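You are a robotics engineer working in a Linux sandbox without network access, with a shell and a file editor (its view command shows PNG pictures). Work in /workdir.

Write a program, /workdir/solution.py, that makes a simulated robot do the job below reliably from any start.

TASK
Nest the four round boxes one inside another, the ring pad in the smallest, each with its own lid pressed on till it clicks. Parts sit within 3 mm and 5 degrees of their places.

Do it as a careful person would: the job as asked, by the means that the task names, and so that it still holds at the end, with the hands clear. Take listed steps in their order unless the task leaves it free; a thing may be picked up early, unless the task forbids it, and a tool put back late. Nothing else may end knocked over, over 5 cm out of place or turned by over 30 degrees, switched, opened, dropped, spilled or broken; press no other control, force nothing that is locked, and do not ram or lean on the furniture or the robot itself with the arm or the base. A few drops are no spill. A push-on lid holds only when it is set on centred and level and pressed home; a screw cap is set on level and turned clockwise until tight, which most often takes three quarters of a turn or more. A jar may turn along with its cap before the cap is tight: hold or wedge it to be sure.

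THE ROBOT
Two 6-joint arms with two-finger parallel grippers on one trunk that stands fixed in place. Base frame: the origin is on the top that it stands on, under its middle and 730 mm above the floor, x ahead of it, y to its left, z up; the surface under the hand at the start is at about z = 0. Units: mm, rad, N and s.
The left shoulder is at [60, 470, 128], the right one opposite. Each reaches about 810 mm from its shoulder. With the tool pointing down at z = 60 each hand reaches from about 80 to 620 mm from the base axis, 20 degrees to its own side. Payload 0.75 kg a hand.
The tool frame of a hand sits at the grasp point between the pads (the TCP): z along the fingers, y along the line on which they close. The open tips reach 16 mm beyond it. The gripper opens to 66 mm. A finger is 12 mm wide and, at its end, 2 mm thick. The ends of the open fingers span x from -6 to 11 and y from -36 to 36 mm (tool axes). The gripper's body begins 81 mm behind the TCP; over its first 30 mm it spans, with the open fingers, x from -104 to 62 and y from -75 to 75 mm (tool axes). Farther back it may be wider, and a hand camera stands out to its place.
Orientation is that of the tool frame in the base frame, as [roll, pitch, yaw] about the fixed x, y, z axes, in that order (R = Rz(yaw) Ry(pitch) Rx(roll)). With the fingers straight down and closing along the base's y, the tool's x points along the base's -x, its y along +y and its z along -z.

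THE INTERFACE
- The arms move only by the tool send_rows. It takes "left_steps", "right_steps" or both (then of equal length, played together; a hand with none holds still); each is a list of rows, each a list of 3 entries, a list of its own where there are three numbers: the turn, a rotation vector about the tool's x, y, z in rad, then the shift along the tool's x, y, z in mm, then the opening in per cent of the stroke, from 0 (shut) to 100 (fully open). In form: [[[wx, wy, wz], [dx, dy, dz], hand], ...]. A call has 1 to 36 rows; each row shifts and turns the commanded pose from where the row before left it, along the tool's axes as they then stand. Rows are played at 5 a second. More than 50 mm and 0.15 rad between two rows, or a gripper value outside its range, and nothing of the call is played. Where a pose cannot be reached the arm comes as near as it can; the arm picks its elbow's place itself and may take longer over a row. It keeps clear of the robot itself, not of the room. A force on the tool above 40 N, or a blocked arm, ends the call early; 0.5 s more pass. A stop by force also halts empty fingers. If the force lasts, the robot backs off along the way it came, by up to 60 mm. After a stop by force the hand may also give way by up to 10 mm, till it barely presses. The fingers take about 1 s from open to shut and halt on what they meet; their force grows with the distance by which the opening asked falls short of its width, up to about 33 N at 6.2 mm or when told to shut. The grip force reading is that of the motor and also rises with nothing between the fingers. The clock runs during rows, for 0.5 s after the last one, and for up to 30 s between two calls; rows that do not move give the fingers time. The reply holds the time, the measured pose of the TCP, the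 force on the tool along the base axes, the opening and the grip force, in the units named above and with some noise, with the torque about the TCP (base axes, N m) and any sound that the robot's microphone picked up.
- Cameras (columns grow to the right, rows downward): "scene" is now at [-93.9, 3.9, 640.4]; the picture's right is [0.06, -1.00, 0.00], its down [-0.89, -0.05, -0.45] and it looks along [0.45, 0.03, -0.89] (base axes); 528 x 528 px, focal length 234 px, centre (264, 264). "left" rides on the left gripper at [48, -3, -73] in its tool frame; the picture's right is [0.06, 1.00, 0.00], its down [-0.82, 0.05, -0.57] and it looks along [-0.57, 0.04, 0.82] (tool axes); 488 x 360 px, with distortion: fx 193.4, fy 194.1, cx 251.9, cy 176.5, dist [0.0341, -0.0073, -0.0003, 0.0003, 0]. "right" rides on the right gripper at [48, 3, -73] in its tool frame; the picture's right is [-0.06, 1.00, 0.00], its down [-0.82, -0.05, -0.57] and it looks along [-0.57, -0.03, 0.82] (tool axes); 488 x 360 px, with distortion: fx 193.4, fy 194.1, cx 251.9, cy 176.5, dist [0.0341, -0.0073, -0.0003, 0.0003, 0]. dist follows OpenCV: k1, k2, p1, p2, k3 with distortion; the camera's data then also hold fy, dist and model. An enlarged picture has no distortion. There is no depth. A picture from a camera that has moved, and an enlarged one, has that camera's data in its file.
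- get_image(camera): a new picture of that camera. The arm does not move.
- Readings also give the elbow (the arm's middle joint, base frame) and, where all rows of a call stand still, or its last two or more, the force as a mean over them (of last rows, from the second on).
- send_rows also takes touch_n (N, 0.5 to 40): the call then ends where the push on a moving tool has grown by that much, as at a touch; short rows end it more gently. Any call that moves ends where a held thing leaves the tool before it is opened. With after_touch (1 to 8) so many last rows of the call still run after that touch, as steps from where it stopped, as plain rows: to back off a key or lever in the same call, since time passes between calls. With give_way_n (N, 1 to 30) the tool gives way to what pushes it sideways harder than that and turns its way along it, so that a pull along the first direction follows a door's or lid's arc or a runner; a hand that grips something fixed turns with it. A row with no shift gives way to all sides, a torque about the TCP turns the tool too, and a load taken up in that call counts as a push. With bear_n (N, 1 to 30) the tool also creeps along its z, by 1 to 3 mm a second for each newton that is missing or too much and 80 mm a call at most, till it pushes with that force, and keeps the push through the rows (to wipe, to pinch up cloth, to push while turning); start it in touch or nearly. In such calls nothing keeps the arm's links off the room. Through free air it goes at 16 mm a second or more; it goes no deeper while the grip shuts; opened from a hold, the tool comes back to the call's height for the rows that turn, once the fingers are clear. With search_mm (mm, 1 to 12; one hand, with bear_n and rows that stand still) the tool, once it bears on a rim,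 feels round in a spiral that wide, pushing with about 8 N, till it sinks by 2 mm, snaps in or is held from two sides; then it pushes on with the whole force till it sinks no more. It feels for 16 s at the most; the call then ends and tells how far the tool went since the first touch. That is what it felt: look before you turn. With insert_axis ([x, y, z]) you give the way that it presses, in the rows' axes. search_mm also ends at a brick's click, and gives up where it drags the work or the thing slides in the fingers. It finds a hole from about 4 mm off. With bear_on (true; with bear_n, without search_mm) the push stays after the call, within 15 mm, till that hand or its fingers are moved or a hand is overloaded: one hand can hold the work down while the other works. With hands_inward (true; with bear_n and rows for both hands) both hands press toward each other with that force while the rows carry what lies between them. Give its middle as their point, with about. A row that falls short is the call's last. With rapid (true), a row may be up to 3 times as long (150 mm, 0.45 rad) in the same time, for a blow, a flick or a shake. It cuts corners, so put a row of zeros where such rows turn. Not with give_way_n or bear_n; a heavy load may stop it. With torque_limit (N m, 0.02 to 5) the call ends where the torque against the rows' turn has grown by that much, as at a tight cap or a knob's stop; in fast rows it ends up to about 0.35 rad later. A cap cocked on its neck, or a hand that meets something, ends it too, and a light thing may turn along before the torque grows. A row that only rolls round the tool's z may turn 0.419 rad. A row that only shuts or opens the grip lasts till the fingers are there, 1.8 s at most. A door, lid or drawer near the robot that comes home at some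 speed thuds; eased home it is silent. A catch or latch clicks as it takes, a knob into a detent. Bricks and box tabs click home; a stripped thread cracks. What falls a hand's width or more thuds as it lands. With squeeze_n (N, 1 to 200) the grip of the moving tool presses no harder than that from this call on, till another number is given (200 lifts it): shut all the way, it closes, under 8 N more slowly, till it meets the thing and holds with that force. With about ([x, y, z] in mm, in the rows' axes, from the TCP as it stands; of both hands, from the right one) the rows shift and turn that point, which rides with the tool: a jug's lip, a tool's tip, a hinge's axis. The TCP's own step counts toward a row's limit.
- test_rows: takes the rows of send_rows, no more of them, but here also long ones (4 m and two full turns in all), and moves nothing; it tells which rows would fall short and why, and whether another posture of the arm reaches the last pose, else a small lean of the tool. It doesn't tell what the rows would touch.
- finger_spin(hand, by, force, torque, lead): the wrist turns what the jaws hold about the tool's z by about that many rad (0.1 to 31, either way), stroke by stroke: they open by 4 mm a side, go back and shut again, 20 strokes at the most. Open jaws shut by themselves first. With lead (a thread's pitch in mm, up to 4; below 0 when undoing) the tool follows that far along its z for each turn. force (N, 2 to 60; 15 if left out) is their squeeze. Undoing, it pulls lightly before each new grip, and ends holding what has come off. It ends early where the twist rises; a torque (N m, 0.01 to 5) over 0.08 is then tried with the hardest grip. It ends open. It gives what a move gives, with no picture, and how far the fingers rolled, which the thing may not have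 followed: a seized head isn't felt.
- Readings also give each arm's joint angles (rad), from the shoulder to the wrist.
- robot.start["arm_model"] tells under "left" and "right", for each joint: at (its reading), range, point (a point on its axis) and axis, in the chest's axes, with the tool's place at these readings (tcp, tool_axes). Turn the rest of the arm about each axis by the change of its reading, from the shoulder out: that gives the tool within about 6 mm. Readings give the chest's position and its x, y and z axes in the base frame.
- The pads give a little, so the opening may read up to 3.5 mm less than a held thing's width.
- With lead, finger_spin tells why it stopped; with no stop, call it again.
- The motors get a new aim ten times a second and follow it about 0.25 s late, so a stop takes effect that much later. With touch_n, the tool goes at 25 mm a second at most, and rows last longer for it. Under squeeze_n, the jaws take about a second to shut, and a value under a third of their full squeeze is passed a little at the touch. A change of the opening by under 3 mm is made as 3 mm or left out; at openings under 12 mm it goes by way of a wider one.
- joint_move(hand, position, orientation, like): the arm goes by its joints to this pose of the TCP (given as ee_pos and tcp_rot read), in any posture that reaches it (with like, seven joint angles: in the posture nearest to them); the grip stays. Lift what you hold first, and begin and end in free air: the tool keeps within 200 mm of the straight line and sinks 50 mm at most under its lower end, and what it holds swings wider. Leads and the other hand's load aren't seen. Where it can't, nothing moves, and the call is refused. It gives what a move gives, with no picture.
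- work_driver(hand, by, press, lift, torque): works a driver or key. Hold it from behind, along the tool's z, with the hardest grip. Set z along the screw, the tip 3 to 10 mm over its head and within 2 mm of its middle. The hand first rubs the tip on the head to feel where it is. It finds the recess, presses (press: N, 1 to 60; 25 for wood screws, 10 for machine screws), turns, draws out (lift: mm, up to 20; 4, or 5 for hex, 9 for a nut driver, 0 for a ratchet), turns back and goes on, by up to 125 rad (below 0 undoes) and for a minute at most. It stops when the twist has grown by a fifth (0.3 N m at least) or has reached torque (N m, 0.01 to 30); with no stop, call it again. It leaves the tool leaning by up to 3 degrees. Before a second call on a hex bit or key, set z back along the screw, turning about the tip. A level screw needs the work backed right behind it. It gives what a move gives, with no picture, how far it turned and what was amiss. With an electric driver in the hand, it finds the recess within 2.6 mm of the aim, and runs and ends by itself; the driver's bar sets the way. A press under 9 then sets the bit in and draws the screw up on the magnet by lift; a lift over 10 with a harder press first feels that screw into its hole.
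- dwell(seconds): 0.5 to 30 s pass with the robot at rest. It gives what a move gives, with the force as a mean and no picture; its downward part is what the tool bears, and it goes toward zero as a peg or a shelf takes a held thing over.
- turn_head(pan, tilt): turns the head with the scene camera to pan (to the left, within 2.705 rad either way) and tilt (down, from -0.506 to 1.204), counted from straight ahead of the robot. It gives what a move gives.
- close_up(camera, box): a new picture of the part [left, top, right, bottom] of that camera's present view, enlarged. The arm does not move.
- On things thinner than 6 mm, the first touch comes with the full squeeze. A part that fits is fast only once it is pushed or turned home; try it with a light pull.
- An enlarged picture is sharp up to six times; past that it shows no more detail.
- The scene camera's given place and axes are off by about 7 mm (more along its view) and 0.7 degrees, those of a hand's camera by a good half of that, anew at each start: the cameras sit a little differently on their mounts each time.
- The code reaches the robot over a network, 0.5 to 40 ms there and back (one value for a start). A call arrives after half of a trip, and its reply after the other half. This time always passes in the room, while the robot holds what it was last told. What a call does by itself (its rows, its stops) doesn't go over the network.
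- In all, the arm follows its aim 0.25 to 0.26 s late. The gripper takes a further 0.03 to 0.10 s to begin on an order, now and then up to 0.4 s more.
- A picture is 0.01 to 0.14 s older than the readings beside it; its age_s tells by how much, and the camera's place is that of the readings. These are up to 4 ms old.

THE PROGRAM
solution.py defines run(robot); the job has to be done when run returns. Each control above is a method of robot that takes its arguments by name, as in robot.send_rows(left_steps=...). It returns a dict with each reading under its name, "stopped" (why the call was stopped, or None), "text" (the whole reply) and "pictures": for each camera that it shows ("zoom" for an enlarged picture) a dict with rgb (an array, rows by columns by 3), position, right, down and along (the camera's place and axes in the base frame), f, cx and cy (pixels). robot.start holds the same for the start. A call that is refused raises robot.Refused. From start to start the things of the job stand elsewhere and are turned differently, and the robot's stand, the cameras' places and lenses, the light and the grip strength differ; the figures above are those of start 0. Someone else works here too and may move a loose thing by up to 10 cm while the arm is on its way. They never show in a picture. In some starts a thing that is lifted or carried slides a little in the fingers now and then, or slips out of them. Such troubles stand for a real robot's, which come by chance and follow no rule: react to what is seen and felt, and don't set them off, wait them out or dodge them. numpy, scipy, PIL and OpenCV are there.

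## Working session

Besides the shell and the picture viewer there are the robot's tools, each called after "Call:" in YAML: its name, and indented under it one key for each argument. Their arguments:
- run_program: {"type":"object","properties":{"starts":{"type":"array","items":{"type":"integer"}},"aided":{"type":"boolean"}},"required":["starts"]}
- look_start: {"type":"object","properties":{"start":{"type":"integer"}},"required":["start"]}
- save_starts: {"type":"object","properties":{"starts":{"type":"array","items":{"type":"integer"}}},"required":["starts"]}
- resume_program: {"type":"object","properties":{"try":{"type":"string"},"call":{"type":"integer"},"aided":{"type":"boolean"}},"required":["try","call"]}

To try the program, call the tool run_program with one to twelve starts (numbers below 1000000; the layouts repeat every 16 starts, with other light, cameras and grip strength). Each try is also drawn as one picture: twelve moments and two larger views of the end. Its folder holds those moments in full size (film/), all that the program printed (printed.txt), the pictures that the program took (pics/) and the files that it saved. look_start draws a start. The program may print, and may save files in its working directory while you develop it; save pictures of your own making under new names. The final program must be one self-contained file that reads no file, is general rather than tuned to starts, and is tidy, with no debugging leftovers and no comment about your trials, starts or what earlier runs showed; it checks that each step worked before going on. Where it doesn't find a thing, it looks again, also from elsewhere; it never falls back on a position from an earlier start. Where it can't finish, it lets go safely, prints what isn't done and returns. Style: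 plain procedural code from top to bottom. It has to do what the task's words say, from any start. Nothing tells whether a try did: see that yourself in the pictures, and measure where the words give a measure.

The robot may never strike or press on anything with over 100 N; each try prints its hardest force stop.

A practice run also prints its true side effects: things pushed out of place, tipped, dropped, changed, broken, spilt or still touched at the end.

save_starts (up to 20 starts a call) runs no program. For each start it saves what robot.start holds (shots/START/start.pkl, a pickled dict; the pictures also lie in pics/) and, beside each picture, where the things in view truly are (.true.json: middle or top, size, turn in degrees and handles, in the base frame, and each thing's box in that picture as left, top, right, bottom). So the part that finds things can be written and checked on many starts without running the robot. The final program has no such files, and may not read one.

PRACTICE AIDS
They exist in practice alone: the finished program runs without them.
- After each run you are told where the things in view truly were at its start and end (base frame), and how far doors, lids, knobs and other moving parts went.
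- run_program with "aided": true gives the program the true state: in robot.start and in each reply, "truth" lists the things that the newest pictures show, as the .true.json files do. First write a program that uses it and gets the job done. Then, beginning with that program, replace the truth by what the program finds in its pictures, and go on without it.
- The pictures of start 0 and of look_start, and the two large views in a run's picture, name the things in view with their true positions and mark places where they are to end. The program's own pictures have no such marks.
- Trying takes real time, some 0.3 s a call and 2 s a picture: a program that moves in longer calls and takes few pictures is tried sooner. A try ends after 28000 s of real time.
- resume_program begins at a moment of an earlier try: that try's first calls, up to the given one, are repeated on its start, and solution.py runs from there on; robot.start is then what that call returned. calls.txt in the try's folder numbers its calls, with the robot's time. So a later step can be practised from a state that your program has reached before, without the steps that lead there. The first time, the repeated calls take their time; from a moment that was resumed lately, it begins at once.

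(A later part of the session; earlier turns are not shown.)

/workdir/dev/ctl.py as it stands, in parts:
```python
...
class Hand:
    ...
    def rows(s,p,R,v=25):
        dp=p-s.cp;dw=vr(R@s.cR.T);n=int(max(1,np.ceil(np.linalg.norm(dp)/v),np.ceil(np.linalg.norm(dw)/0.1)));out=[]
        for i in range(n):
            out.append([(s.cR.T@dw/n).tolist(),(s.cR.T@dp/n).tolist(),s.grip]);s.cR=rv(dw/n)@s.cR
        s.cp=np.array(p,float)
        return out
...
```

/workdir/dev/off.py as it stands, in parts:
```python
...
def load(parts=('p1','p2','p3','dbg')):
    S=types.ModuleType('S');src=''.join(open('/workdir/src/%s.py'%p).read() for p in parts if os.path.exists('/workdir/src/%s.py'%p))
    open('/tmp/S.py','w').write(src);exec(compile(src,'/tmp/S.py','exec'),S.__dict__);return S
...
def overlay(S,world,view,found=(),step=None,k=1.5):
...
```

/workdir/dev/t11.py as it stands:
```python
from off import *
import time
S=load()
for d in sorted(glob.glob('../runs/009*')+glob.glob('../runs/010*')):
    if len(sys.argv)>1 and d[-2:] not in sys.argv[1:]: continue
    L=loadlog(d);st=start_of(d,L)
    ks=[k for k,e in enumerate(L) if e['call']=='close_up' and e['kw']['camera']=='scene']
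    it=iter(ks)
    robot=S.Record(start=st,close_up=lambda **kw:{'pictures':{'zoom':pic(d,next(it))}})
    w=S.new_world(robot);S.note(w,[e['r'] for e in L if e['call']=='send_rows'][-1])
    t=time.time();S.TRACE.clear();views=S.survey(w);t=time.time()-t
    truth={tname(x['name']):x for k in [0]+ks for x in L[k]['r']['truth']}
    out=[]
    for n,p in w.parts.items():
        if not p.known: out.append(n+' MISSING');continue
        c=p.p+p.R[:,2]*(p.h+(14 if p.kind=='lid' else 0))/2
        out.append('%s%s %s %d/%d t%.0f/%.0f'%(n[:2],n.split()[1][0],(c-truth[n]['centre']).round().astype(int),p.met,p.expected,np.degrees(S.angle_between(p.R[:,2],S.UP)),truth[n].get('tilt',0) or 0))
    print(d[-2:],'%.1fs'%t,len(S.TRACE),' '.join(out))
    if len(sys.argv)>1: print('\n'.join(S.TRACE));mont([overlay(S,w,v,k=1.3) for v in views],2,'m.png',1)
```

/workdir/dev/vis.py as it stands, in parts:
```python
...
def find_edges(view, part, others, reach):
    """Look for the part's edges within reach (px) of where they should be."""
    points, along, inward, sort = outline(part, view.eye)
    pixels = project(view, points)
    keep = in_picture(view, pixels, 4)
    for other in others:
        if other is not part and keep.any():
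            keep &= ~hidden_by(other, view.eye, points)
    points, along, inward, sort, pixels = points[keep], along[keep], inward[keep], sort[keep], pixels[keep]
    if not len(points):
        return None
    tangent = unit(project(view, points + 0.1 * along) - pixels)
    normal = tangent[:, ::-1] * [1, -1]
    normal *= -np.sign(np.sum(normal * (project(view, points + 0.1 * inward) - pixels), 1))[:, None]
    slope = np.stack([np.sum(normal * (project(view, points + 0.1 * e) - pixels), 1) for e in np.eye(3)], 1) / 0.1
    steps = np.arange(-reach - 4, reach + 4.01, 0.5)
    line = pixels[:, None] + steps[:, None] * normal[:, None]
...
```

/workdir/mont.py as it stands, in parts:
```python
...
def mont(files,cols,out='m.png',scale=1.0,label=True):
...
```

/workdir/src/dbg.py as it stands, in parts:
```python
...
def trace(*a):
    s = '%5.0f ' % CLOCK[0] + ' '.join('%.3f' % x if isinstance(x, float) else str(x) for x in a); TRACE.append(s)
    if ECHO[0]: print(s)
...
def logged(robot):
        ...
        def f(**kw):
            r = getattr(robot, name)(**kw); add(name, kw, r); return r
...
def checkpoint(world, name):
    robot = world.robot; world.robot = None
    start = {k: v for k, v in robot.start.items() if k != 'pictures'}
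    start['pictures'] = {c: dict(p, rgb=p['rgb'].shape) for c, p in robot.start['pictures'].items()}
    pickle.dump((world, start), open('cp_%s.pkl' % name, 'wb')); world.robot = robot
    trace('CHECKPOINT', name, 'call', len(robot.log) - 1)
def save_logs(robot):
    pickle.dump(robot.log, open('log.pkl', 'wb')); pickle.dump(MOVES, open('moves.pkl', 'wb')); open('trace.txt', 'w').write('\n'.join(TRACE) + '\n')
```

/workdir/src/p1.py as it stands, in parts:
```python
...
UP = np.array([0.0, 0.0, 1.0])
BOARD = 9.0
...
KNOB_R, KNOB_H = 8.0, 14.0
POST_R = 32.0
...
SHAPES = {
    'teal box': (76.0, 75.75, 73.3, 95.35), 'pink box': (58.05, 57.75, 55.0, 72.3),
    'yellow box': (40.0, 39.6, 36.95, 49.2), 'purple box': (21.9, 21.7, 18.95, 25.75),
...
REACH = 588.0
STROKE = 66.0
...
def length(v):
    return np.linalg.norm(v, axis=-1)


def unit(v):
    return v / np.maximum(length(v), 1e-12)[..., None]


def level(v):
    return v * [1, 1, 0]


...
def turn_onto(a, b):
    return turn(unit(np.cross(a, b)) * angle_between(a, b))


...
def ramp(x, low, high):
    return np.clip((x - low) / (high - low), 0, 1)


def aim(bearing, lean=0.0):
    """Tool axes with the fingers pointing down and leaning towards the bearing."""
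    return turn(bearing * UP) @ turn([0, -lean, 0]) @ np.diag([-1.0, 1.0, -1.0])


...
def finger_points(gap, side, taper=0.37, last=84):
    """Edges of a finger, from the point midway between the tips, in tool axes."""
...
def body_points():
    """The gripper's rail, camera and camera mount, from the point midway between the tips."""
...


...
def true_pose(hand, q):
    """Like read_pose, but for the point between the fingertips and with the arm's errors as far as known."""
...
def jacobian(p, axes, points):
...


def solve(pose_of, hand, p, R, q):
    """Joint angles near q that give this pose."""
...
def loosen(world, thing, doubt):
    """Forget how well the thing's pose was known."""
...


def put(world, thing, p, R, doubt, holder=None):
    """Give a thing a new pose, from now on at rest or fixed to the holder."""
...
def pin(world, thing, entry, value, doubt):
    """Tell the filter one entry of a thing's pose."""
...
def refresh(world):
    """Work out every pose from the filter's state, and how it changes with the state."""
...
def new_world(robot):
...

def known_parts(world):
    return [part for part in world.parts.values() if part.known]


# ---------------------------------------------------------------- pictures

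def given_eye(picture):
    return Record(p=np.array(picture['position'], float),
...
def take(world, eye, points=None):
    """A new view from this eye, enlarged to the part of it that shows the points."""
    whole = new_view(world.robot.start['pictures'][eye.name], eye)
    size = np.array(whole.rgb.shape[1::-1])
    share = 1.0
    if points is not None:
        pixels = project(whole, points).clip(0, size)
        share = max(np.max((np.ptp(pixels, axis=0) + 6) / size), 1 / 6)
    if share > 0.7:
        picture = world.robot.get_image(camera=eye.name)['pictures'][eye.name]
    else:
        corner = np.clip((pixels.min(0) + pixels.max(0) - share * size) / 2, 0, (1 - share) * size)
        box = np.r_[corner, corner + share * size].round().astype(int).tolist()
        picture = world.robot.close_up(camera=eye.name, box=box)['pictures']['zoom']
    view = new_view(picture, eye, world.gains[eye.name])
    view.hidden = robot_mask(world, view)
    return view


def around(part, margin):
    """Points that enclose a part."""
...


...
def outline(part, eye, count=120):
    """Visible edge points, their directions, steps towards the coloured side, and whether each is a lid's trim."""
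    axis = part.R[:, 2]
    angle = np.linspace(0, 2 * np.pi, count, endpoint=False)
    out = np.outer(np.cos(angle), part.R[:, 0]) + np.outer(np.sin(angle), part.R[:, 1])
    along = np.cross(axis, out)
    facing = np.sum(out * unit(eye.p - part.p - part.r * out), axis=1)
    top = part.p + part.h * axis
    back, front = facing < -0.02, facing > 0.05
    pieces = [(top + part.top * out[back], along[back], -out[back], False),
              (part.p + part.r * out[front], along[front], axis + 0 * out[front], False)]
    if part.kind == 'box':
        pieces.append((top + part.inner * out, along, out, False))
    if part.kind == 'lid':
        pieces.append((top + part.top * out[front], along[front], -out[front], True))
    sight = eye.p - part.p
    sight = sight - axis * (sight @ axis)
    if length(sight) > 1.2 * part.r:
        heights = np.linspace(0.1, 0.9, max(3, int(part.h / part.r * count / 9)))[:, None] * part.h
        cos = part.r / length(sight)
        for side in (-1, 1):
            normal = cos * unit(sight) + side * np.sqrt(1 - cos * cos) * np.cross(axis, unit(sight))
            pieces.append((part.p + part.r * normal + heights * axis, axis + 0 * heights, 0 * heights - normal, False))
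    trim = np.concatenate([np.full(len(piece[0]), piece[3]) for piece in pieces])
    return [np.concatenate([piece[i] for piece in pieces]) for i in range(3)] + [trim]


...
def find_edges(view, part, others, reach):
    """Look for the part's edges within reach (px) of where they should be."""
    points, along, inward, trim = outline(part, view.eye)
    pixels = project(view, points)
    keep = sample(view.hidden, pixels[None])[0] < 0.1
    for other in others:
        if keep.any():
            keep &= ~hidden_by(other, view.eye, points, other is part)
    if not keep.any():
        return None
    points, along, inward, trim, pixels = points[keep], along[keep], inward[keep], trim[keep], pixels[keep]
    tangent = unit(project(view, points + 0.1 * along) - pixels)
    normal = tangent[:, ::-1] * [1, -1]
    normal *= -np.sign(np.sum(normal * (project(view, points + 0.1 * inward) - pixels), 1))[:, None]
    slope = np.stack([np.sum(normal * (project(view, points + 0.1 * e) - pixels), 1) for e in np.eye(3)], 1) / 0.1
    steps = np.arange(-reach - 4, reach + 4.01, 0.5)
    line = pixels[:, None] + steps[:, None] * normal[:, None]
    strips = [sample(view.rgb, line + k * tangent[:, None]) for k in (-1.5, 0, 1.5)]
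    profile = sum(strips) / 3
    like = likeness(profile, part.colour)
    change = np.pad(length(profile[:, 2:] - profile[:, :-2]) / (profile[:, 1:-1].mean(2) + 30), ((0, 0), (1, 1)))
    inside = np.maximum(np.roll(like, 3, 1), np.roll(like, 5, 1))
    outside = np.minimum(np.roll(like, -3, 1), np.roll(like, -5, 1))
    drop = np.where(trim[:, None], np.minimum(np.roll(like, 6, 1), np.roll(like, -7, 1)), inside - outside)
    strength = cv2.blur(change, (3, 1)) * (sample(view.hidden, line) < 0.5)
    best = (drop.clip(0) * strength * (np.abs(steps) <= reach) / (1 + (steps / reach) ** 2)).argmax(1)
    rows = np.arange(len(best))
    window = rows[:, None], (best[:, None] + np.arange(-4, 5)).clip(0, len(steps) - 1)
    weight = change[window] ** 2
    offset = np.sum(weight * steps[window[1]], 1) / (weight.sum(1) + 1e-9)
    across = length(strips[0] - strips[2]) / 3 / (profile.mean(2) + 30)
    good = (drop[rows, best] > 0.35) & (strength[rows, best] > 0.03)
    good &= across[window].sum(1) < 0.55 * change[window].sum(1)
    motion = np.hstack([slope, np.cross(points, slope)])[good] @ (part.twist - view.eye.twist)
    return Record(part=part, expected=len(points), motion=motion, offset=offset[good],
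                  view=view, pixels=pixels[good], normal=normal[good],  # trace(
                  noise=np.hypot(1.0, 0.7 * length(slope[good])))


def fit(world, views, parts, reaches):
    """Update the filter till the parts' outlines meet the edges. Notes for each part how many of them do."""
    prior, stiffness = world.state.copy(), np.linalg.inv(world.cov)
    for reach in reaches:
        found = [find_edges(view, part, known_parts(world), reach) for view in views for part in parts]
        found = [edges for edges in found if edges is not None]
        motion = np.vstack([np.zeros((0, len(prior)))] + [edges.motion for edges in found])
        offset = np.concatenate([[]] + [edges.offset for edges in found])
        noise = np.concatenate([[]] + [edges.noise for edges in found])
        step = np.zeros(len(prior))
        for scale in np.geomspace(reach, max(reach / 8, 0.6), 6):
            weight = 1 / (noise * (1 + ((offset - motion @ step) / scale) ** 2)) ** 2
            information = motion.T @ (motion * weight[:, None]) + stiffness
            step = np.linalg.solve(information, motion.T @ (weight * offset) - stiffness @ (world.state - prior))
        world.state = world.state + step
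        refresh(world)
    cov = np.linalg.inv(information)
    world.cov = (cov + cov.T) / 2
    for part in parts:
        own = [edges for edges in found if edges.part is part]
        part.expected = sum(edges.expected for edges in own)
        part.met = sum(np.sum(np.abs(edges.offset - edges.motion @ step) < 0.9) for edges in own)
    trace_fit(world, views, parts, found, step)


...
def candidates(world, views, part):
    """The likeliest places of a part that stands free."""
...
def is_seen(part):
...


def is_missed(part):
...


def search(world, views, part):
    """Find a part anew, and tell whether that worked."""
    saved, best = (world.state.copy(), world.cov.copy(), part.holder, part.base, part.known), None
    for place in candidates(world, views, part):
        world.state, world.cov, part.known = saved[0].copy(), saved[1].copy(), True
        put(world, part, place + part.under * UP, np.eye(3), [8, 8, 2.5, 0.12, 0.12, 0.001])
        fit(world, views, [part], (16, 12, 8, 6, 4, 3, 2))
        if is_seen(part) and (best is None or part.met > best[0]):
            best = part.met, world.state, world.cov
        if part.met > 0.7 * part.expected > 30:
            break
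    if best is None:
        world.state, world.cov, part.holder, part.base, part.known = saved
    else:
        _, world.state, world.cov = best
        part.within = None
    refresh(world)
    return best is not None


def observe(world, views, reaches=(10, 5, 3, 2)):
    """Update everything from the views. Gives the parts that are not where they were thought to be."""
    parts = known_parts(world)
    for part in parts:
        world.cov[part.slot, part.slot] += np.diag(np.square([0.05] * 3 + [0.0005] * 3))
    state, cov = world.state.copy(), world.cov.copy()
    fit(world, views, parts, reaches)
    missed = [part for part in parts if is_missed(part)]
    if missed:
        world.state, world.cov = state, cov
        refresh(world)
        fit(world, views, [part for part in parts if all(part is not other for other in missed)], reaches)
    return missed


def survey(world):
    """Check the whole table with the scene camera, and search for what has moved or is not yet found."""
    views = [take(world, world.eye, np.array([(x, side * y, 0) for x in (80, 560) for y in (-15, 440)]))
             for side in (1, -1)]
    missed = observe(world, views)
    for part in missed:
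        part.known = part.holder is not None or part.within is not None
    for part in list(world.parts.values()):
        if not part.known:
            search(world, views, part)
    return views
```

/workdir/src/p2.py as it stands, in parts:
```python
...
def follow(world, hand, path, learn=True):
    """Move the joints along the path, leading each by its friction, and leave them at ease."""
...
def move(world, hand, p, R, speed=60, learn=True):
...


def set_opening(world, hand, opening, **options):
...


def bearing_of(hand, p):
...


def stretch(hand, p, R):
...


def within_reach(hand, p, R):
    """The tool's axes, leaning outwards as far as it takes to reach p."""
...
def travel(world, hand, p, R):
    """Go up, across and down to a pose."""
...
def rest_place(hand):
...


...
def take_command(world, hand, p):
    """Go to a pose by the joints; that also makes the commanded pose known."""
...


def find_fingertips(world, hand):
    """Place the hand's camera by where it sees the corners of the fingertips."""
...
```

```bash
cd /workdir/src; python3 - <<'E'
s=open('p1.py').read()
s=s.replace('''    """Visible edge points, their directions, steps towards the coloured side, and whether each is a lid's trim."""''','''    """Visible edge points, their directions, steps towards the coloured side, and the sort of each edge."""''')
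s=s.replace("""-out[back], False),
              (part.p + part.r * out[front], along[front], axis + 0 * out[front], False)]
    if part.kind == 'box':
        pieces.append((top + part.inner * out, along, out, False))
""","""-out[back], 'rim' if part.inner else 'plain'),
              (part.p + part.r * out[front], along[front], axis + 0 * out[front], 'plain')]
    if part.kind == 'box':
        pieces += [(top + part.inner * out[half], along[half], out[half], sort)
                   for half, sort in ((~front, 'rim'), (front, 'plain'))]
""").replace("-out[front], True))","-out[front], 'trim'))").replace("""pieces.append((part.p + part.r * normal + heights * axis, axis + 0 * heights, 0 * heights - normal, False))
    trim = np.concatenate([np.full(len(piece[0]), piece[3]) for piece in pieces])
    return [np.concatenate([piece[i] for piece in pieces]) for i in range(3)] + [trim]""","""flank = part.p + part.r * normal + heights * axis
            pieces.append((flank, axis + 0 * flank, 0 * flank - normal, 'plain'))
    sort = np.concatenate([np.full(len(piece[0]), piece[3]) for piece in pieces])
    return [np.concatenate([piece[i] for piece in pieces]) for i in range(3)] + [sort]""")
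s=s.replace("points, along, inward, trim = outline","points, along, inward, sort = outline").replace("points, along, inward, trim, pixels = points[keep], along[keep], inward[keep], trim[keep], pixels[keep]","points, along, inward, sort, pixels = points[keep], along[keep], inward[keep], sort[keep], pixels[keep]")
s=s.replace("""    inside = np.maximum(np.roll(like, 3, 1), np.roll(like, 5, 1))
""","""    inside = np.max([np.roll(like, k, 1) for k in (2, 3, 5)], axis=0)
""")
s=s.replace("""    drop = np.where(trim[:, None], np.minimum(np.roll(like, 6, 1), np.roll(like, -7, 1)), inside - outside)
""","""    both_sides = np.minimum(np.roll(like, 6, 1), np.roll(like, -7, 1))
    drop = np.where(sort[:, None] == 'trim', both_sides, inside - outside)
""")
s=s.replace("""    window = rows[:, None], (best[:, None] + np.arange(-4, 5)).clip(0, len(steps) - 1)
    weight = change[window] ** 2
    offset = np.sum(weight * steps[window[1]], 1) / (weight.sum(1) + 1e-9)
""","""    # The two edges of a rim that looks thin blur into one, so its middle is measured.
    width = (part.top - part.inner) * np.abs(np.sum(slope * inward, 1))
    thin = (sort == 'rim') & (width < 3.6)
    span = np.arange(-10, 5)
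    window = rows[:, None], (best[:, None] + span).clip(0, len(steps) - 1)
    counts = span >= -4 - 2 * np.where(thin, width, 0)[:, None]
    weight = counts * change[window] ** np.where(thin, 1, 2)[:, None]
    offset = np.sum(weight * steps[window[1]], 1) / (weight.sum(1) + 1e-9) + thin * width / 2
""").replace("good &= across[window].sum(1) < 0.55 * change[window].sum(1)","good &= np.sum(counts * across[window], 1) < 0.55 * np.sum(counts * change[window], 1)").replace("noise=np.hypot(1.0, 0.7 * length(slope[good])))","noise=np.hypot(1.0 + thin[good], 0.7 * length(slope[good])))")
s=s.replace("""            best = part.met, world.state, world.cov
""","""            best = part.met, part.expected, world.state, world.cov
""").replace("_, world.state, world.cov = best","part.met, part.expected, world.state, world.cov = best")
open('p1.py','w').write(s)
E
cd ../dev; python3 t11.py | cut -c1-330
```

```text
16 1.8s 18 teb [ 7 -7 -1] 187/390 t1/0 pib [ 3 -6  2] 257/266 t1/0 yeb [10 -8 -1] 168/268 t1/0 pub [ 4 -5  0] 152/258 t7/0 tel [10 -4 -2] 146/168 t1/0 pil [ 5 -8  1] 159/176 t1/0 yel [11 -7  0] 166/180 t1/0 pul [16 -8 -1] 135/284 t19/0 grp [ 6 -5 -2] 250/278 t0/0
17 1.6s 14 teb [-3  4 -1] 236/358 t1/0 pib [-4  4  0] 255/267 t1/0 yeb [-2  5 -1] 185/268 t0/0 pub [-5  4  4] 506/524 t1/0 tel [-3  5 -2] 154/172 t1/0 pil [-2  4 -1] 162/175 t1/0 yel [-2  5 -1] 164/181 t1/0 pul [-3  4 -1] 131/140 t4/0 grp [-3  4 -2] 122/141 t3/0
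18 1.5s 12 teb [1 7 0] 193/324 t0/0 pib [2 7 2] 223/243 t8/8 yeb [ 1  8 -1] 193/268 t0/0 pub [1 6 2] 257/264 t2/0 tel [-1  8 -1] 155/171 t0/0 pil [3 7 0] 164/178 t0/0 yel [-2  8  1] 167/181 t10/11 pul [ 2  6 -2] 144/182 t1/0 grp [ 1  6 -2] 125/161 t2/0
19 1.5s 14 teb [ 6 -2  0] 228/352 t0/0 pib [ 4 -1  0] 252/266 t0/0 yeb [ 7 -2  0] 159/270 t14/14 pub [ 4 -1  1] 225/263 t6/0 tel [ 8 -1 -2] 154/170 t1/0 pil [ 4 -3 -1] 164/177 t0/0 yel [ 7 -3  3] 168/184 t8/8 pul [ 6 -3 -1] 92/96 t3/0 grp [ 7 -1 -2] 140/142 t3/0
20 1.5s 14 teb [-10  12   0] 269/460 t0/0 pib [-12  12   1] 237/266 t2/0 yeb [-10  12   0] 174/267 t3/0 pub [-12  12   4] 508/524 t2/0 tel [-9 13 -2] 151/170 t1/0 pil [-11  11  -1] 160/175 t0/0 yel [-11  12   2] 168/182 t8/9 pul [-14  13   1] 136/173 t16/16 grp [-10  12  -2] 183/205 t2/0
21 1.5s 12 teb [-6 -9  0] 218/397 t0/0 pib [-7 -9  2] 240/268 t1/0 yeb [-5 -8 -1] 203/268 t0/0 pub [-6 -9  1] 240/263 t2/0 tel [-6 -7 -1] 153/172 t0/0 pil [-6 -9  0] 158/175 t0/0 yel [-6 -8  0] 164/180 t0/0 pul [-4 -9 -2] 146/185 t1/0 grp [-5 -9 -3] 246/280 t1/0
22 1.4s 12 teb [-5 -1  0] 198/322 t0/0 pib [-5 -1  1] 260/267 t1/0 yeb [-6  0  0] 189/268 t1/0 pub [-6 -1  2] 260/264 t2/0 tel [-6  0 -2] 152/172 t0/0 pil [-5 -1  0] 165/176 t0/0 yel [-6  0 -1] 169/180 t1/1 pul [-4 -1 -2] 153/184 t1/0 grp [-4 -1 -3] 151/207 t8/0
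23 1.5s 16 teb [ 1 -4  0] 193/339 t0/0 pib [-2 -4  1] 251/267 t1/0 yeb [ 4 -4 -1] 168/268 t0/0 pub [ 0 -3  1] 263/263 t1/0 tel [ 3 -2 -1] 156/173 t0/0 pil [-2 -5  1] 165/179 t8/8 yel [ 3 -5  2] 170/184 t10/11 pul [ 3 -4 -1] 28/36 t1/0 grp [ 1 -4 -2] 197/284 t1/0
24 1.6s 16 teb [ -8 -12  -1] 188/387 t1/0 pib [-11 -11   2] 238/266 t9/8 yeb [ -9 -12   1] 172/268 t4/0 pub [ -9 -11   1] 259/264 t2/0 tel [ -7 -10  -3] 143/169 t0/0 pil [-10 -13   0] 162/177 t8/8 yel [ -7 -12  -1] 166/180 t0/0 pul [ -7 -13  -2] 136/185 t1/0 grp [ -8 -11  -2] 155/223 t0/0
25 1.6s 14 teb [5 4 0] 209/418 t1/0 pib [ 4  3 -2] 236/266 t3/0 yeb [6 5 0] 164/267 t4/0 pub [4 4 1] 282/295 t3/0 tel [ 5  6 -2] 151/173 t1/0 pil [6 3 1] 162/177 t1/0 yel [4 5 4] 165/184 t7/8 pul [ 7  4 -1] 107/118 t3/0 grp [ 5  4 -3] 230/284 t3/0
26 1.5s 12 teb [-2 -3  0] 372/529 t0/0 pib [-7 -2  0] 246/267 t1/0 yeb [ 3 -4 -1] 176/268 t4/0 pub [-3 -1  3] 519/524 t2/0 tel [ 3 -1 -2] 153/171 t1/0 pil [-6 -4 -1] 154/177 t0/0 yel [ 5 -3  0] 163/181 t1/0 pul [-3 -4  0] 115/144 t2/0 grp [ 0 -1 -2] 107/140 t2/0
27 1.6s 14 teb [-1  2  0] 205/435 t1/0 pib [-5  3  0] 235/267 t2/0 yeb [4 2 0] 165/268 t1/0 pub [-3  4  1] 299/416 t6/0 tel [ 2  5 -3] 155/196 t1/0 pil [-3  1  0] 164/177 t1/0 yel [4 4 1] 166/182 t11/12 pul [ 0  0 -1] 78/106 t3/0 grp [ 0  4 -2] 225/282 t1/0
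28 1.5s 14 teb [-2  6 -1] 177/336 t0/0 pib [-2  5  1] 251/266 t0/0 yeb [-4  8  0] 176/268 t4/0 pub [-3  5  2] 301/304 t2/0 tel [-5  7 -2] 154/170 t0/0 pil [-2  7  1] 161/178 t7/7 yel [-7  7  1] 168/181 t10/10 pul [-3  7 -1] 152/203 t20/21 grp [-3  6 -2] 136/141 t2/0
29 1.4s 12 teb [11 -9  0] 186/402 t1/0 pib [ 12 -11  -1] 251/267 t0/0 yeb [11 -8 -3] 200/268 t1/0 pub [  8 -10   3] 520/524 t3/0 tel [ 8 -8 -2] 153/172 t0/0 pil [ 11 -10   3] 160/178 t6/7 yel [ 9 -8 -1] 166/181 t1/0 pul [12 -9  0] 35/43 t2/0 grp [10 -9 -3] 187/225 t3/0
30 1.5s 14 teb [-4 -4  0] 205/334 t0/0 pib [-5 -5  3] 259/266 t9/8 yeb [-6 -4  1] 161/251 t3/0 pub [-5 -5  2] 252/263 t2/0 tel [-5 -3 -3] 152/171 t0/0 pil [-3 -5  0] 159/176 t0/0 yel [-5 -3 -1] 169/180 t0/0 pul [-3 -6 -2] 144/183 t1/0 grp [-4 -5 -2] 169/188 t1/0
31 1.5s 14 teb [ 0  8 -1] 274/332 t0/0 pib [-4  9  1] 247/265 t10/9 yeb [1 7 0] 171/269 t14/13 pub [-3  9  2] 259/264 t2/0 tel [ 2  9 -1] 157/170 t1/0 pil [-3  7 -1] 165/177 t1/0 yel [ 3  8 -1] 166/180 t0/0 pul [-1  7 -1] 93/115 t0/0 grp [ 1  9 -2] 97/142 t2/0
```

```bash
cd /workdir/src; sed -i 's/\[8, 8, 2.5, 0.12, 0.12, 0.001\]/[40, 40, 2.5, 0.12, 0.12, 0.001]/' p1.py; cd ../dev; cat >> t11.py <<'E'
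    if len(sys.argv)>1:
        def dr(world,views,parts,found,step): mont([overlay(S,world,v,found,step,k=2.2)[150:900,(400 if i==0 else 0):(1160 if i==0 else 760)] for i,v in enumerate(views)],2,'m.png',1)
        S.DRAW[0]=dr;S.observe(w,views)
E
python3 t11.py 16 | cut -c1-150 | head -3
```

```text
16 1.8s 18 teb [10 -1 -1] 186/390 t1/0 pib [6 0 1] 247/266 t1/0 yeb [12 -1 -1] 163/268 t1/0 pub [7 0 0] 153/258 t7/0 tel [11  2 -2] 146/168 t1/0 pil [
    0    fit scene f671 
    0    fit scene f671 teb:186/390
```

View /workdir/dev/m.png

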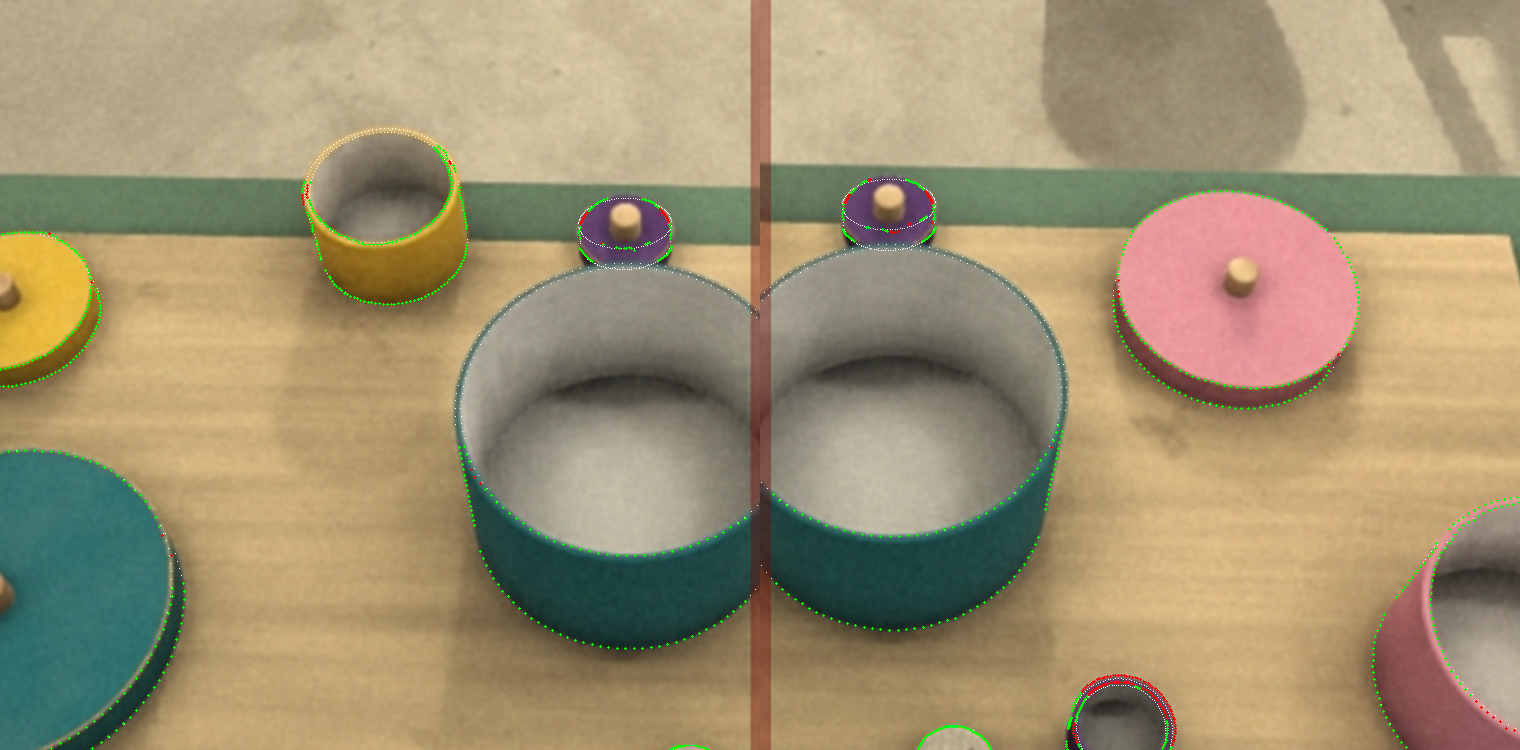

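```bash
cd /workdir/src; python3 - <<'E'
s=open('p1.py').read()
s=s.replace('''    """Look for the part's edges within reach (px) of where they should be."""
''','''    """Look for the part's edges within reach (mm) of where they should be."""
    scale = view.f[0] / max((part.p + part.h * part.R[:, 2] - view.eye.p) @ view.eye.R[:, 2], 60)
    reach = round(float(np.clip(reach * scale, 2, 40)))
''')
s=s.replace("expected=len(points), motion=motion, offset=offset[good],","expected=np.sum(good | ~thin), motion=motion, offset=offset[good],\n                  reach=np.full(good.sum(), reach), tolerance=max(1.0, 0.35 * scale),")
s=s.replace("""        offset = np.concatenate([[]] + [edges.offset for edges in found])
        noise = np.concatenate([[]] + [edges.noise for edges in found])
""","""        offset, noise, widest = [np.concatenate([[]] + [getattr(edges, key) for edges in found])
                                 for key in ('offset', 'noise', 'reach')]
""").replace("""        for scale in np.geomspace(reach, max(reach / 8, 0.6), 6):
""","""        for share in np.geomspace(1, 0.15, 6):
            scale = np.maximum(share * widest, 0.5 * noise)
""").replace("edges.motion @ step) < 0.9)","edges.motion @ step) < edges.tolerance)")
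a=s.index('def search');b=s.index('def survey')
s=s[:a]+'''def search(world, views, part):
    """Find a part anew, lying flat or tilted, and tell whether that worked."""
    saved, best = (world.state.copy(), world.cov.copy(), part.holder, part.base, part.known), None
    for place in candidates(world, views, part):
        for tilt, favour in ((0.004, 1.1), (0.12, 1.0)):
            world.state, world.cov, part.known = saved[0].copy(), saved[1].copy(), True
            put(world, part, place + part.under * UP, np.eye(3), [40, 40, 2.5, tilt, tilt, 0.001])
            fit(world, views, [part], (20, 15, 10, 7, 4, 2, 1, 0))
            if is_seen(part) and (best is None or favour * part.met > best[0]):
                best = favour * part.met, part.met, part.expected, world.state, world.cov
        if best is not None and best[1] > 0.7 * best[2] > 30:
            break
    if best is None:
        world.state, world.cov, part.holder, part.base, part.known = saved
    else:
        _, part.met, part.expected, world.state, world.cov = best
        part.within = None
    refresh(world)
    return best is not None


def observe(world, views, reach=4):
    """Update everything from the views. Gives the parts that are not where they were thought to be."""
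    reaches = [*np.geomspace(reach, 0.8, int(reach ** 0.5) + 2), 0]
    parts = known_parts(world)
    for part in parts:
        world.cov[part.slot, part.slot] += np.diag(np.square([0.05] * 3 + [0.0005] * 3))
    state, cov = world.state.copy(), world.cov.copy()
    fit(world, views, parts, reaches)
    missed = [part for part in parts if is_missed(part)]
    if missed:
        world.state, world.cov = state, cov
        refresh(world)
        fit(world, views, [part for part in parts if part.name not in names(missed)], reaches)
    return missed


'''+s[b:]
s=s.replace('''def known_parts(world):
    return [part for part in world.parts.values() if part.known]
''','''def known_parts(world):
    return [part for part in world.parts.values() if part.known]


def names(parts):
    return [part.name for part in parts]
''')
s=s.replace("/ size), 1 / 6)","/ size), 1 / 6 if eye is world.eye else 0.4)")
open('p1.py','w').write(s)
E
cat > p3.py <<'E'


# ---------------------------------------------------------------- looking at the work

def look(world, hand, parts, reach=4, scene=False):
    """Measure these parts with a hand's camera, and perhaps the scene camera too."""
    points = np.vstack([around(part, reach + 4) for part in parts])
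    views = [take(world, eye, points) for eye in [hand.eye] + [world.eye] * scene]
    missed = names(observe(world, views, reach))
    for part in parts:
        trace('  ', part.name, part.p, 'axis', part.R[:2, 2] * 1000, 'sd', np.sqrt(np.diag(world.cov)[part.slot])[:5] * [1, 1, 1, 1000, 1000],
              *(['held', hand.R.T @ (part.p - hand.p), hand.R.T @ part.R[:, 2] * 1000] if part.holder else []))
    return missed


def find_arm(world, hand):
    """Learn the first of an arm's errors from two wide views of the parts."""
    teal = world.parts['teal box']
    for far in (0, 1):
        p = level(hand.shoulder + (0.55 + 0.12 * far) * (teal.p - hand.shoulder)) + (190 - 30 * far) * UP
        travel(world, hand, p, aim(bearing_of(hand, p) + (0.5 - far) * 0.8, 0.1 + 0.1 * far))
        views, state, cov = [take(world, hand.eye)], world.state, world.cov
        for shift in ((0, 0), (18, 0), (-18, 0), (0, 18), (0, -18)):
            world.state, world.cov = state.copy(), cov.copy()
            world.state[hand.slot.start + 10:hand.slot.start + 12] += shift
            refresh(world)
            observe(world, views, 12 if far else 28)
            if sum(part.met for part in known_parts(world)) > 0.6 * sum(part.expected for part in known_parts(world)):
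                break
        else:
            raise RuntimeError(f'the {hand.name} camera does not show the parts as the scene camera does')


# ---------------------------------------------------------------- planning

def new_grasp(part, lean, side):
    """Where the part's foot and axis lie in the tool's axes, and how wide the fingers come."""
    if part.kind == 'lid':
        point, opening, width = [0, 0, part.h + 3 + 5 * np.sin(abs(lean))], 32, 2 * KNOB_R
    elif side:
        point, opening, width = [0, side * (part.top + part.inner) / 2, part.h - 8], 17, part.top - part.inner
    else:
        point, opening, width = [0, 0, part.h - 7], min(2 * part.r + 16, STROKE), 2 * part.r
    axes = aim(0, lean)
    return Record(lean=lean, side=side, foot=-(point @ axes), axis=UP @ axes, opening=opening, width=width)


def tool_pose(grasp, bearing, foot, axis=UP):
    R = aim(bearing, grasp.lean)
    R = turn_onto(R @ grasp.axis, axis) @ R
    return foot - R @ grasp.foot, R


def clearance(world, part, p, R, opening):
    """How far the hand stays from everything but this part."""
    points = np.vstack([finger_points(opening, -1, 0.25), finger_points(opening, 1, 0.25), body_points()]) @ R.T + p
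    gaps = [length(level(points)) - POST_R, 3 * (points[:, 2] - BOARD)]
    for other in known_parts(world):
        if other is not part:
            local = (points - other.p) @ other.R
            radius = length(local[:, :2])
            inside = length(level(p - other.p)) < other.inner
            top = other.h + (KNOB_H if other.kind == 'lid' else 0)
            gaps.append(np.maximum(other.inner - radius if inside else radius - other.r, local[:, 2] - top))
    return np.min(gaps)


def best_bearing(world, hand, part, grasp, foot, axis, rise, opening, shy=0.0):
    """The cost of the best way to hold the part at this place, and its bearing."""
    natural, best = bearing_of(hand, foot), (np.inf, 0.0)
    for off in sorted(np.radians(np.arange(-90, 91, 15)), key=abs):
        cost = 0.5 * off ** 2
        if cost > best[0]:
            break
        p, R = tool_pose(grasp, natural + off, foot, axis)
        p = p + shy * unit(level(foot - p))
        far = max(stretch(hand, p, R), stretch(hand, p + rise * UP, R))
        if far < REACH and stretch(hand, p, R) > 200:
            room = clearance(world, part, p, R, opening)
            cost += ramp(room, 16, 0) ** 2 * 3 + 0.1 * ramp(far, 540, REACH)
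            if room > 1.5 and cost < best[0]:
                best = cost, natural + off
    return best


def best_plan(world, part, foot, rise, shy, leans):
    """The best hand and grasp to take the part from where it is to this place, or None."""
    best = None
    for lean in leans:
        for hand in world.hands:
            for side in (-1, 1) if part.kind == 'box' and 2 * part.r > STROKE - 10 else (0,):
                grasp = new_grasp(part, lean, side)
                cost = 8 * lean ** 2 + 0.15 * hand.parked
                if best is not None and cost > best.cost:
                    continue
                taking = best_bearing(world, hand, part, grasp, part.p, part.R[:, 2], 20, grasp.opening)
                if cost + taking[0] < (np.inf if best is None else best.cost):
                    setting = best_bearing(world, hand, part, grasp, foot, UP, rise, grasp.width + 10, shy)
                    cost += taking[0] + setting[0]
                    if cost < (np.inf if best is None else best.cost):
                        best = Record(cost=cost, hand=hand, grasp=grasp, taking=taking[1], bearing=setting[1])
    return best


# ---------------------------------------------------------------- taking and setting down

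def settle(world, hand, goal, tolerance, tries=4):
    """Bring the hand to the pose that goal() gives, using only the wrist for the last millimetres sideways."""
    for _ in range(tries):
        p, R = goal()
        miss = p - hand.p
        if length(miss[:2]) < tolerance and abs(miss[2]) < 1.2:
            break
        if abs(miss[2]) < 1.2 and length(miss[:2]) < 2.5:
            axes = true_pose(hand, hand.q)[2]
            step = np.r_[0, 0, 0, np.linalg.solve(jacobian(hand.p, axes, hand.joints)[:2, 3:5], miss[:2]), 0]
            follow(world, hand, [hand.q + t * step for t in (0.4, 0.7, 0.9, 1)])
        else:
            move(world, hand, p, R, 20)


def pick(world, part, plan):
    hand, grasp = plan.hand, plan.grasp

    def pose(rise=0.0):
        p, R = tool_pose(grasp, plan.taking, part.p, part.R[:, 2])
        p = p + rise * part.R[:, 2]
        return p, within_reach(hand, p, R)

    trace('PICK', part.name, hand.name, 'lean', grasp.lean, 'side', grasp.side, 'bearings', plan.taking, plan.bearing, 'cost', plan.cost)
    hand.opening = grasp.opening
    travel(world, hand, *pose(55))
    loosen(world, part, [3, 3, 2, 0.04, 0.04, 0.001])
    for rise, reach in ((22, 9), (0, 3)):
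        look(world, hand, [part], reach)
        if not is_seen(part):
            part.known = False
            raise RuntimeError(f'the {part.name} is not where it was')
        move(world, hand, *pose(rise), 45)
    settle(world, hand, pose, 1.2, 2)
    set_opening(world, hand, 0, squeeze_n=7 if part.kind == 'pad' else 200)
    trace('gap', hand.gap)
    hand.load = part
    centred = part.p + hand.R[:, 1] * ((hand.p + hand.R @ grasp.foot - part.p) @ hand.R[:, 1])
    put(world, part, centred, part.R, [2, 2, 2, 0.08, 0.08, 0.08], hand)
    p = hand.p + 30 * UP
    move(world, hand, p, within_reach(hand, p, hand.R), 40)
    look(world, hand, [part], 9, True)


def load_pose(plan, foot, axis=UP):
    """The hand's pose that brings the foot of what it holds to this place."""
    hand = plan.hand
    held = Record(lean=plan.grasp.lean, foot=(hand.load.p - hand.p) @ hand.R, axis=hand.load.R[:, 2] @ hand.R)
    p, R = tool_pose(held, plan.bearing, foot, axis)
    for _ in range(3):
        R = within_reach(hand, p, R)
        p = foot - R @ held.foot
    return p, R


def let_go(world, hand, opening):
    part, hand.load = hand.load, None
    set_opening(world, hand, opening)
    put(world, part, part.p, part.R, [2, 2, 2, 0.04, 0.04, 0.001])


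def begin(robot):
    world = new_world(robot)
    for hand in world.hands:
        take_command(world, hand, rest_place(hand))
        find_fingertips(world, hand)
        hand.parked = True
    survey(world)
    teal = world.parts['teal box']
    for entry, value, doubt in ((2, BOARD, 0.1), (3, 0, 0.001), (4, 0, 0.001)):
        pin(world, teal, entry, value, doubt)
    for hand in world.hands:
        find_arm(world, hand)
    return world
E
cat > x1.py <<'E'
LEANS = np.radians([0, 5, -5, 10, -10, 15, -15, 20, 25])
def run(robot):
    robot = logged(robot)
    try:
        world = begin(robot)
        for p in known_parts(world): trace(p.name, p.p, p.R[:2, 2] * 1000)
        checkpoint(world, 'begin')
        for colour in ('yellow', 'purple'):
            lid, box = world.parts[colour + ' lid'], world.parts[colour + ' box']
            rim = lambda rise: box.p + (box.h + rise) * UP
            plan = best_plan(world, lid, rim(-10), 30, 0, LEANS); hand = plan.hand
            pick(world, lid, plan)
            travel(world, hand, *load_pose(plan, rim(35)))
            look(world, hand, [lid, box], 4, True)
            move(world, hand, *load_pose(plan, rim(15)), 30)
            look(world, hand, [lid, box], 2, True)
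            move(world, hand, *load_pose(plan, rim(4)), 15)
            settle(world, hand, lambda: load_pose(plan, rim(4)), 0.35)
            look(world, hand, [lid, box], 2, True)
            checkpoint(world, colour)
            for z in (1, -2, -5, -8, -11, -14, -18, -22):
                move(world, hand, *load_pose(plan, rim(z)), 10, learn=z > 0); trace('z', z, lid.p - rim(0))
            loosen(world, lid, [1, 1, 2, .05, .05, .05]); loosen(world, box, [1, 1, .1, .002, .002, .001])
            look(world, hand, [lid, box], 4, True)
            let_go(world, hand, 32)
            move(world, hand, hand.p + 30 * UP, hand.R)
            look(world, hand, [lid, box], 4, True)
    finally:
        save_logs(robot)
E
cat > mk.sh <<'E'
#!/bin/bash
cd /workdir/src; cat p1.py p2.py p3.py dbg.py "$@" > ../solution.py; python3 -m py_compile ../solution.py && (python3 -m pyflakes ../solution.py 2>/dev/null | head)
E
chmod +x mk.sh; ./mk.sh x1.py; cd ../dev; python3 t11.py | cut -c1-330 | head -16
```

```text
16 2.3s 23 teb [ 1 -1 -2] 187/190 t0/0 pib [-2  0  2] 260/266 t0/0 yeb [ 1 -1 -1] 168/179 t0/0 pub [-1  0  1] 238/262 t0/0 tel [ 2  1 -2] 146/170 t0/0 pil [-1 -1  0] 159/175 t0/0 yel [ 2 -1  0] 167/180 t0/0 pul [ 0 -2 -1] 140/226 t0/0 grp [ 0  0 -1] 251/278 t0/0
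17 2.1s 19 teb [-3  5 -1] 238/239 t0/0 pib [-5  5  1] 257/265 t0/0 yeb [-3  6 -2] 189/198 t0/0 pub [-6  5  5] 509/524 t0/0 tel [-4  6 -2] 153/172 t0/0 pil [-4  5 -1] 162/177 t0/0 yel [-3  6 -2] 165/181 t0/0 pul [-4  5 -1] 134/146 t0/0 grp [-3  6 -2] 124/142 t0/0
18 2.1s 19 teb [ 3  6 -1] 193/193 t0/0 pib [3 6 2] 229/242 t8/8 yeb [ 2  8 -1] 194/199 t0/0 pub [2 6 2] 262/264 t0/0 tel [ 0  7 -1] 155/171 t0/0 pil [ 4  7 -1] 164/178 t0/0 yel [-1  7  1] 166/181 t10/11 pul [ 3  6 -2] 145/182 t0/0 grp [ 2  6 -2] 124/160 t0/0
19 2.0s 19 teb [ 6 -1 -1] 228/229 t0/0 pib [ 5 -1  1] 258/264 t0/0 yeb [ 7 -1  0] 156/173 t14/14 pub [ 5 -1  1] 252/264 t0/0 tel [ 7  0 -2] 153/170 t0/0 pil [ 5 -2 -1] 164/177 t0/0 yel [ 5 -2  3] 170/184 t8/8 pul [ 6 -1 -1] 96/98 t0/0 grp [ 7  0 -3] 138/141 t0/0
20 2.0s 19 teb [-10  10   0] 272/274 t0/0 pib [-11  10   1] 228/265 t0/0 yeb [-9 10 -1] 176/191 t0/0 pub [-12  10   4] 512/524 t0/0 tel [-9 11 -2] 151/170 t0/0 pil [-10   9  -1] 160/175 t0/0 yel [-10   9   1] 168/182 t9/9 pul [-13  11   1] 137/173 t15/16 grp [-9 10 -2] 186/205 t0/0
21 2.0s 19 teb [-6 -4  0] 219/221 t0/0 pib [-6 -4  2] 244/268 t0/0 yeb [-6 -2 -2] 203/206 t0/0 pub [-6 -4  1] 251/264 t0/0 tel [-8 -3 -1] 154/172 t0/0 pil [-5 -4  0] 159/176 t0/0 yel [-7 -2 -1] 167/180 t0/0 pul [-5 -3 -2] 148/185 t0/0 grp [-6 -5 -2] 253/280 t0/0
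22 2.0s 19 teb [0 4 0] 199/199 t0/0 pib [0 3 1] 258/266 t0/0 yeb [ 0  5 -1] 195/202 t0/0 pub [-1  4  2] 260/264 t0/0 tel [-1  5 -1] 152/172 t0/0 pil [0 4 0] 164/176 t0/0 yel [ 0  5 -1] 169/180 t0/1 pul [ 1  4 -1] 153/186 t0/0 grp [ 0  4 -3] 152/213 t0/0
23 2.0s 21 teb [-6 -4  0] 194/194 t0/0 pib [-9 -4  1] 251/267 t0/0 yeb [-5 -4 -1] 175/193 t0/0 pub [-7 -3  2] 264/264 t0/0 tel [-4 -2 -1] 155/173 t0/0 pil [-9 -5  0] 165/179 t8/8 yel [-5 -5  1] 168/184 t11/11 pul [-7 -5  0] 29/36 t0/0 grp [-6 -3 -2] 205/284 t0/0
24 2.0s 19 teb [-2 -1 -1] 187/189 t0/0 pib [-5 -1  2] 234/266 t8/8 yeb [-3 -1  0] 190/199 t0/0 pub [-4 -1  1] 254/262 t0/0 tel [-3  0 -2] 145/170 t0/0 pil [-5 -2  0] 163/177 t8/8 yel [-3 -1 -1] 167/180 t0/0 pul [-3 -2 -2] 133/185 t0/0 grp [-3 -1 -2] 158/222 t0/0
25 2.0s 19 teb [-3  7 -1] 210/215 t0/0 pib [-3  5 -2] 241/267 t0/0 yeb [-2  8 -1] 159/181 t0/0 pub [-3  6  0] 277/295 t0/0 tel [-4  8  1] 152/173 t0/0 pil [-4  7  1] 163/177 t0/0 yel [-5  7  4] 167/184 t8/8 pul [-3  7 -1] 118/120 t0/0 grp [-2  7 -3] 238/282 t0/0
26 2.0s 19 teb [-7 -8  0] 370/375 t0/0 pib [-12  -6   2] 251/267 t0/0 yeb [-4 -9 -1] 173/193 t0/0 pub [-8 -6  3] 520/524 t0/0 tel [-3 -6 -2] 150/171 t0/0 pil [-12  -9  -1] 156/177 t0/0 yel [-2 -9 -1] 164/181 t0/0 pul [-9 -9 -1] 110/138 t0/0 grp [-5 -5 -2] 113/140 t0/0
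27 2.0s 19 teb [-7  3 -1] 204/215 t0/0 pib [-10   3  -1] 237/268 t0/0 yeb [-5  2 -1] 178/185 t0/0 pub [-10   4   3] 396/417 t0/0 tel [-6  5 -1] 154/196 t0/0 pil [-10   1  -1] 164/177 t0/0 yel [-4  3  0] 164/181 t11/12 pul [-9  1 -1] 84/110 t0/0 grp [-7  4 -2] 237/284 t0/0
28 2.0s 19 teb [-3  7 -1] 177/178 t0/0 pib [-2  6  1] 252/264 t0/0 yeb [-4  9 -1] 181/193 t0/0 pub [-4  6  3] 299/302 t0/0 tel [-6  8 -1] 153/170 t0/0 pil [-3  8  1] 161/178 t7/7 yel [-8  8  1] 168/181 t10/10 pul [-4  9 -1] 152/204 t20/21 grp [-4  7 -2] 138/142 t0/0
29 2.0s 19 teb [ 9  0 -1] 186/199 t0/0 pib [10 -2 -2] 249/267 t0/0 yeb [ 9  2 -3] 203/205 t0/0 pub [ 7 -1  2] 504/528 t0/0 tel [ 5  1 -1] 153/172 t0/0 pil [9 1 2] 160/178 t7/7 yel [6 2 0] 166/181 t0/0 pul [8 1 0] 36/43 t0/0 grp [ 8  0 -2] 193/225 t0/0
30 2.0s 19 teb [-6  1  0] 205/205 t0/0 pib [-5 -1  3] 259/265 t8/8 yeb [-6  2 -1] 173/184 t0/0 pub [-6  0  2] 255/263 t0/0 tel [-8  1 -2] 153/171 t0/0 pil [-4  1 -1] 160/176 t0/0 yel [-7  2 -1] 168/180 t0/0 pul [-4  0 -1] 142/183 t0/0 grp [-6 -1 -2] 169/187 t0/0
31 1.9s 19 teb [ 0  6 -1] 274/275 t0/0 pib [-3  7  2] 251/265 t10/9 yeb [0 5 0] 170/178 t14/13 pub [-2  7  2] 262/264 t0/0 tel [ 1  7 -2] 156/169 t0/0 pil [-1  5 -1] 165/177 t0/0 yel [ 2  6 -1] 164/180 t0/0 pul [-1  5 -1] 94/114 t0/0 grp [ 1  7 -2] 111/144 t0/0
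```

Call:
run_program:
  starts: [5]
  aided: true

```text
start 5: the program ran to its end; ended at 148 s after 89 calls; force stops 0; side effects: none; picture: runs/011_start5/film.png
truly, at the start (base frame, mm): pink round box middle [170.0, -280.0, 45.0], turned -28.0 degrees; yellow round box middle [390.0, 170.0, 34.0], turned -90.0 degrees; purple round box middle [190.0, -120.0, 22.0], turned -90.0 degrees; ring pad middle [147.0, -23.0, 20.0], turned 41.0 degrees; teal round lid middle [219.0, 325.0, 28.0], turned 31.0 degrees; pink round lid middle [392.0, -256.0, 26.0], turned -48.0 degrees; yellow round lid middle [426.0, 288.0, 25.0], turned 28.0 degrees; purple round lid middle [405.0, -105.0, 23.0], turned -90.0 degrees; teal round box middle [295.0, 5.0, 57.0], turned -90.0 degrees; round box board middle [295.0, 5.0, 5.0], turned 90.0 degrees
truly, at the end (base frame, mm): pink round box middle [170.0, -280.0, 45.0], turned -28.0 degrees; yellow round box middle [392.0, 169.0, 34.0], turned -90.0 degrees; purple round box middle [186.0, -113.0, 22.0], turned -91.0 degrees; ring pad middle [147.0, -23.0, 20.0], turned 41.0 degrees; teal round lid middle [219.0, 325.0, 28.0], turned 31.0 degrees; pink round lid middle [392.0, -256.0, 26.0], turned -48.0 degrees; yellow round lid middle [392.0, 169.0, 60.0], turned 12.0 degrees; purple round lid middle [186.0, -113.0, 38.0], turned -113.0 degrees; teal round box middle [295.0, 5.0, 57.0], turned -90.0 degrees; round box board middle [295.0, 5.0, 5.0], turned 90.0 degrees
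```

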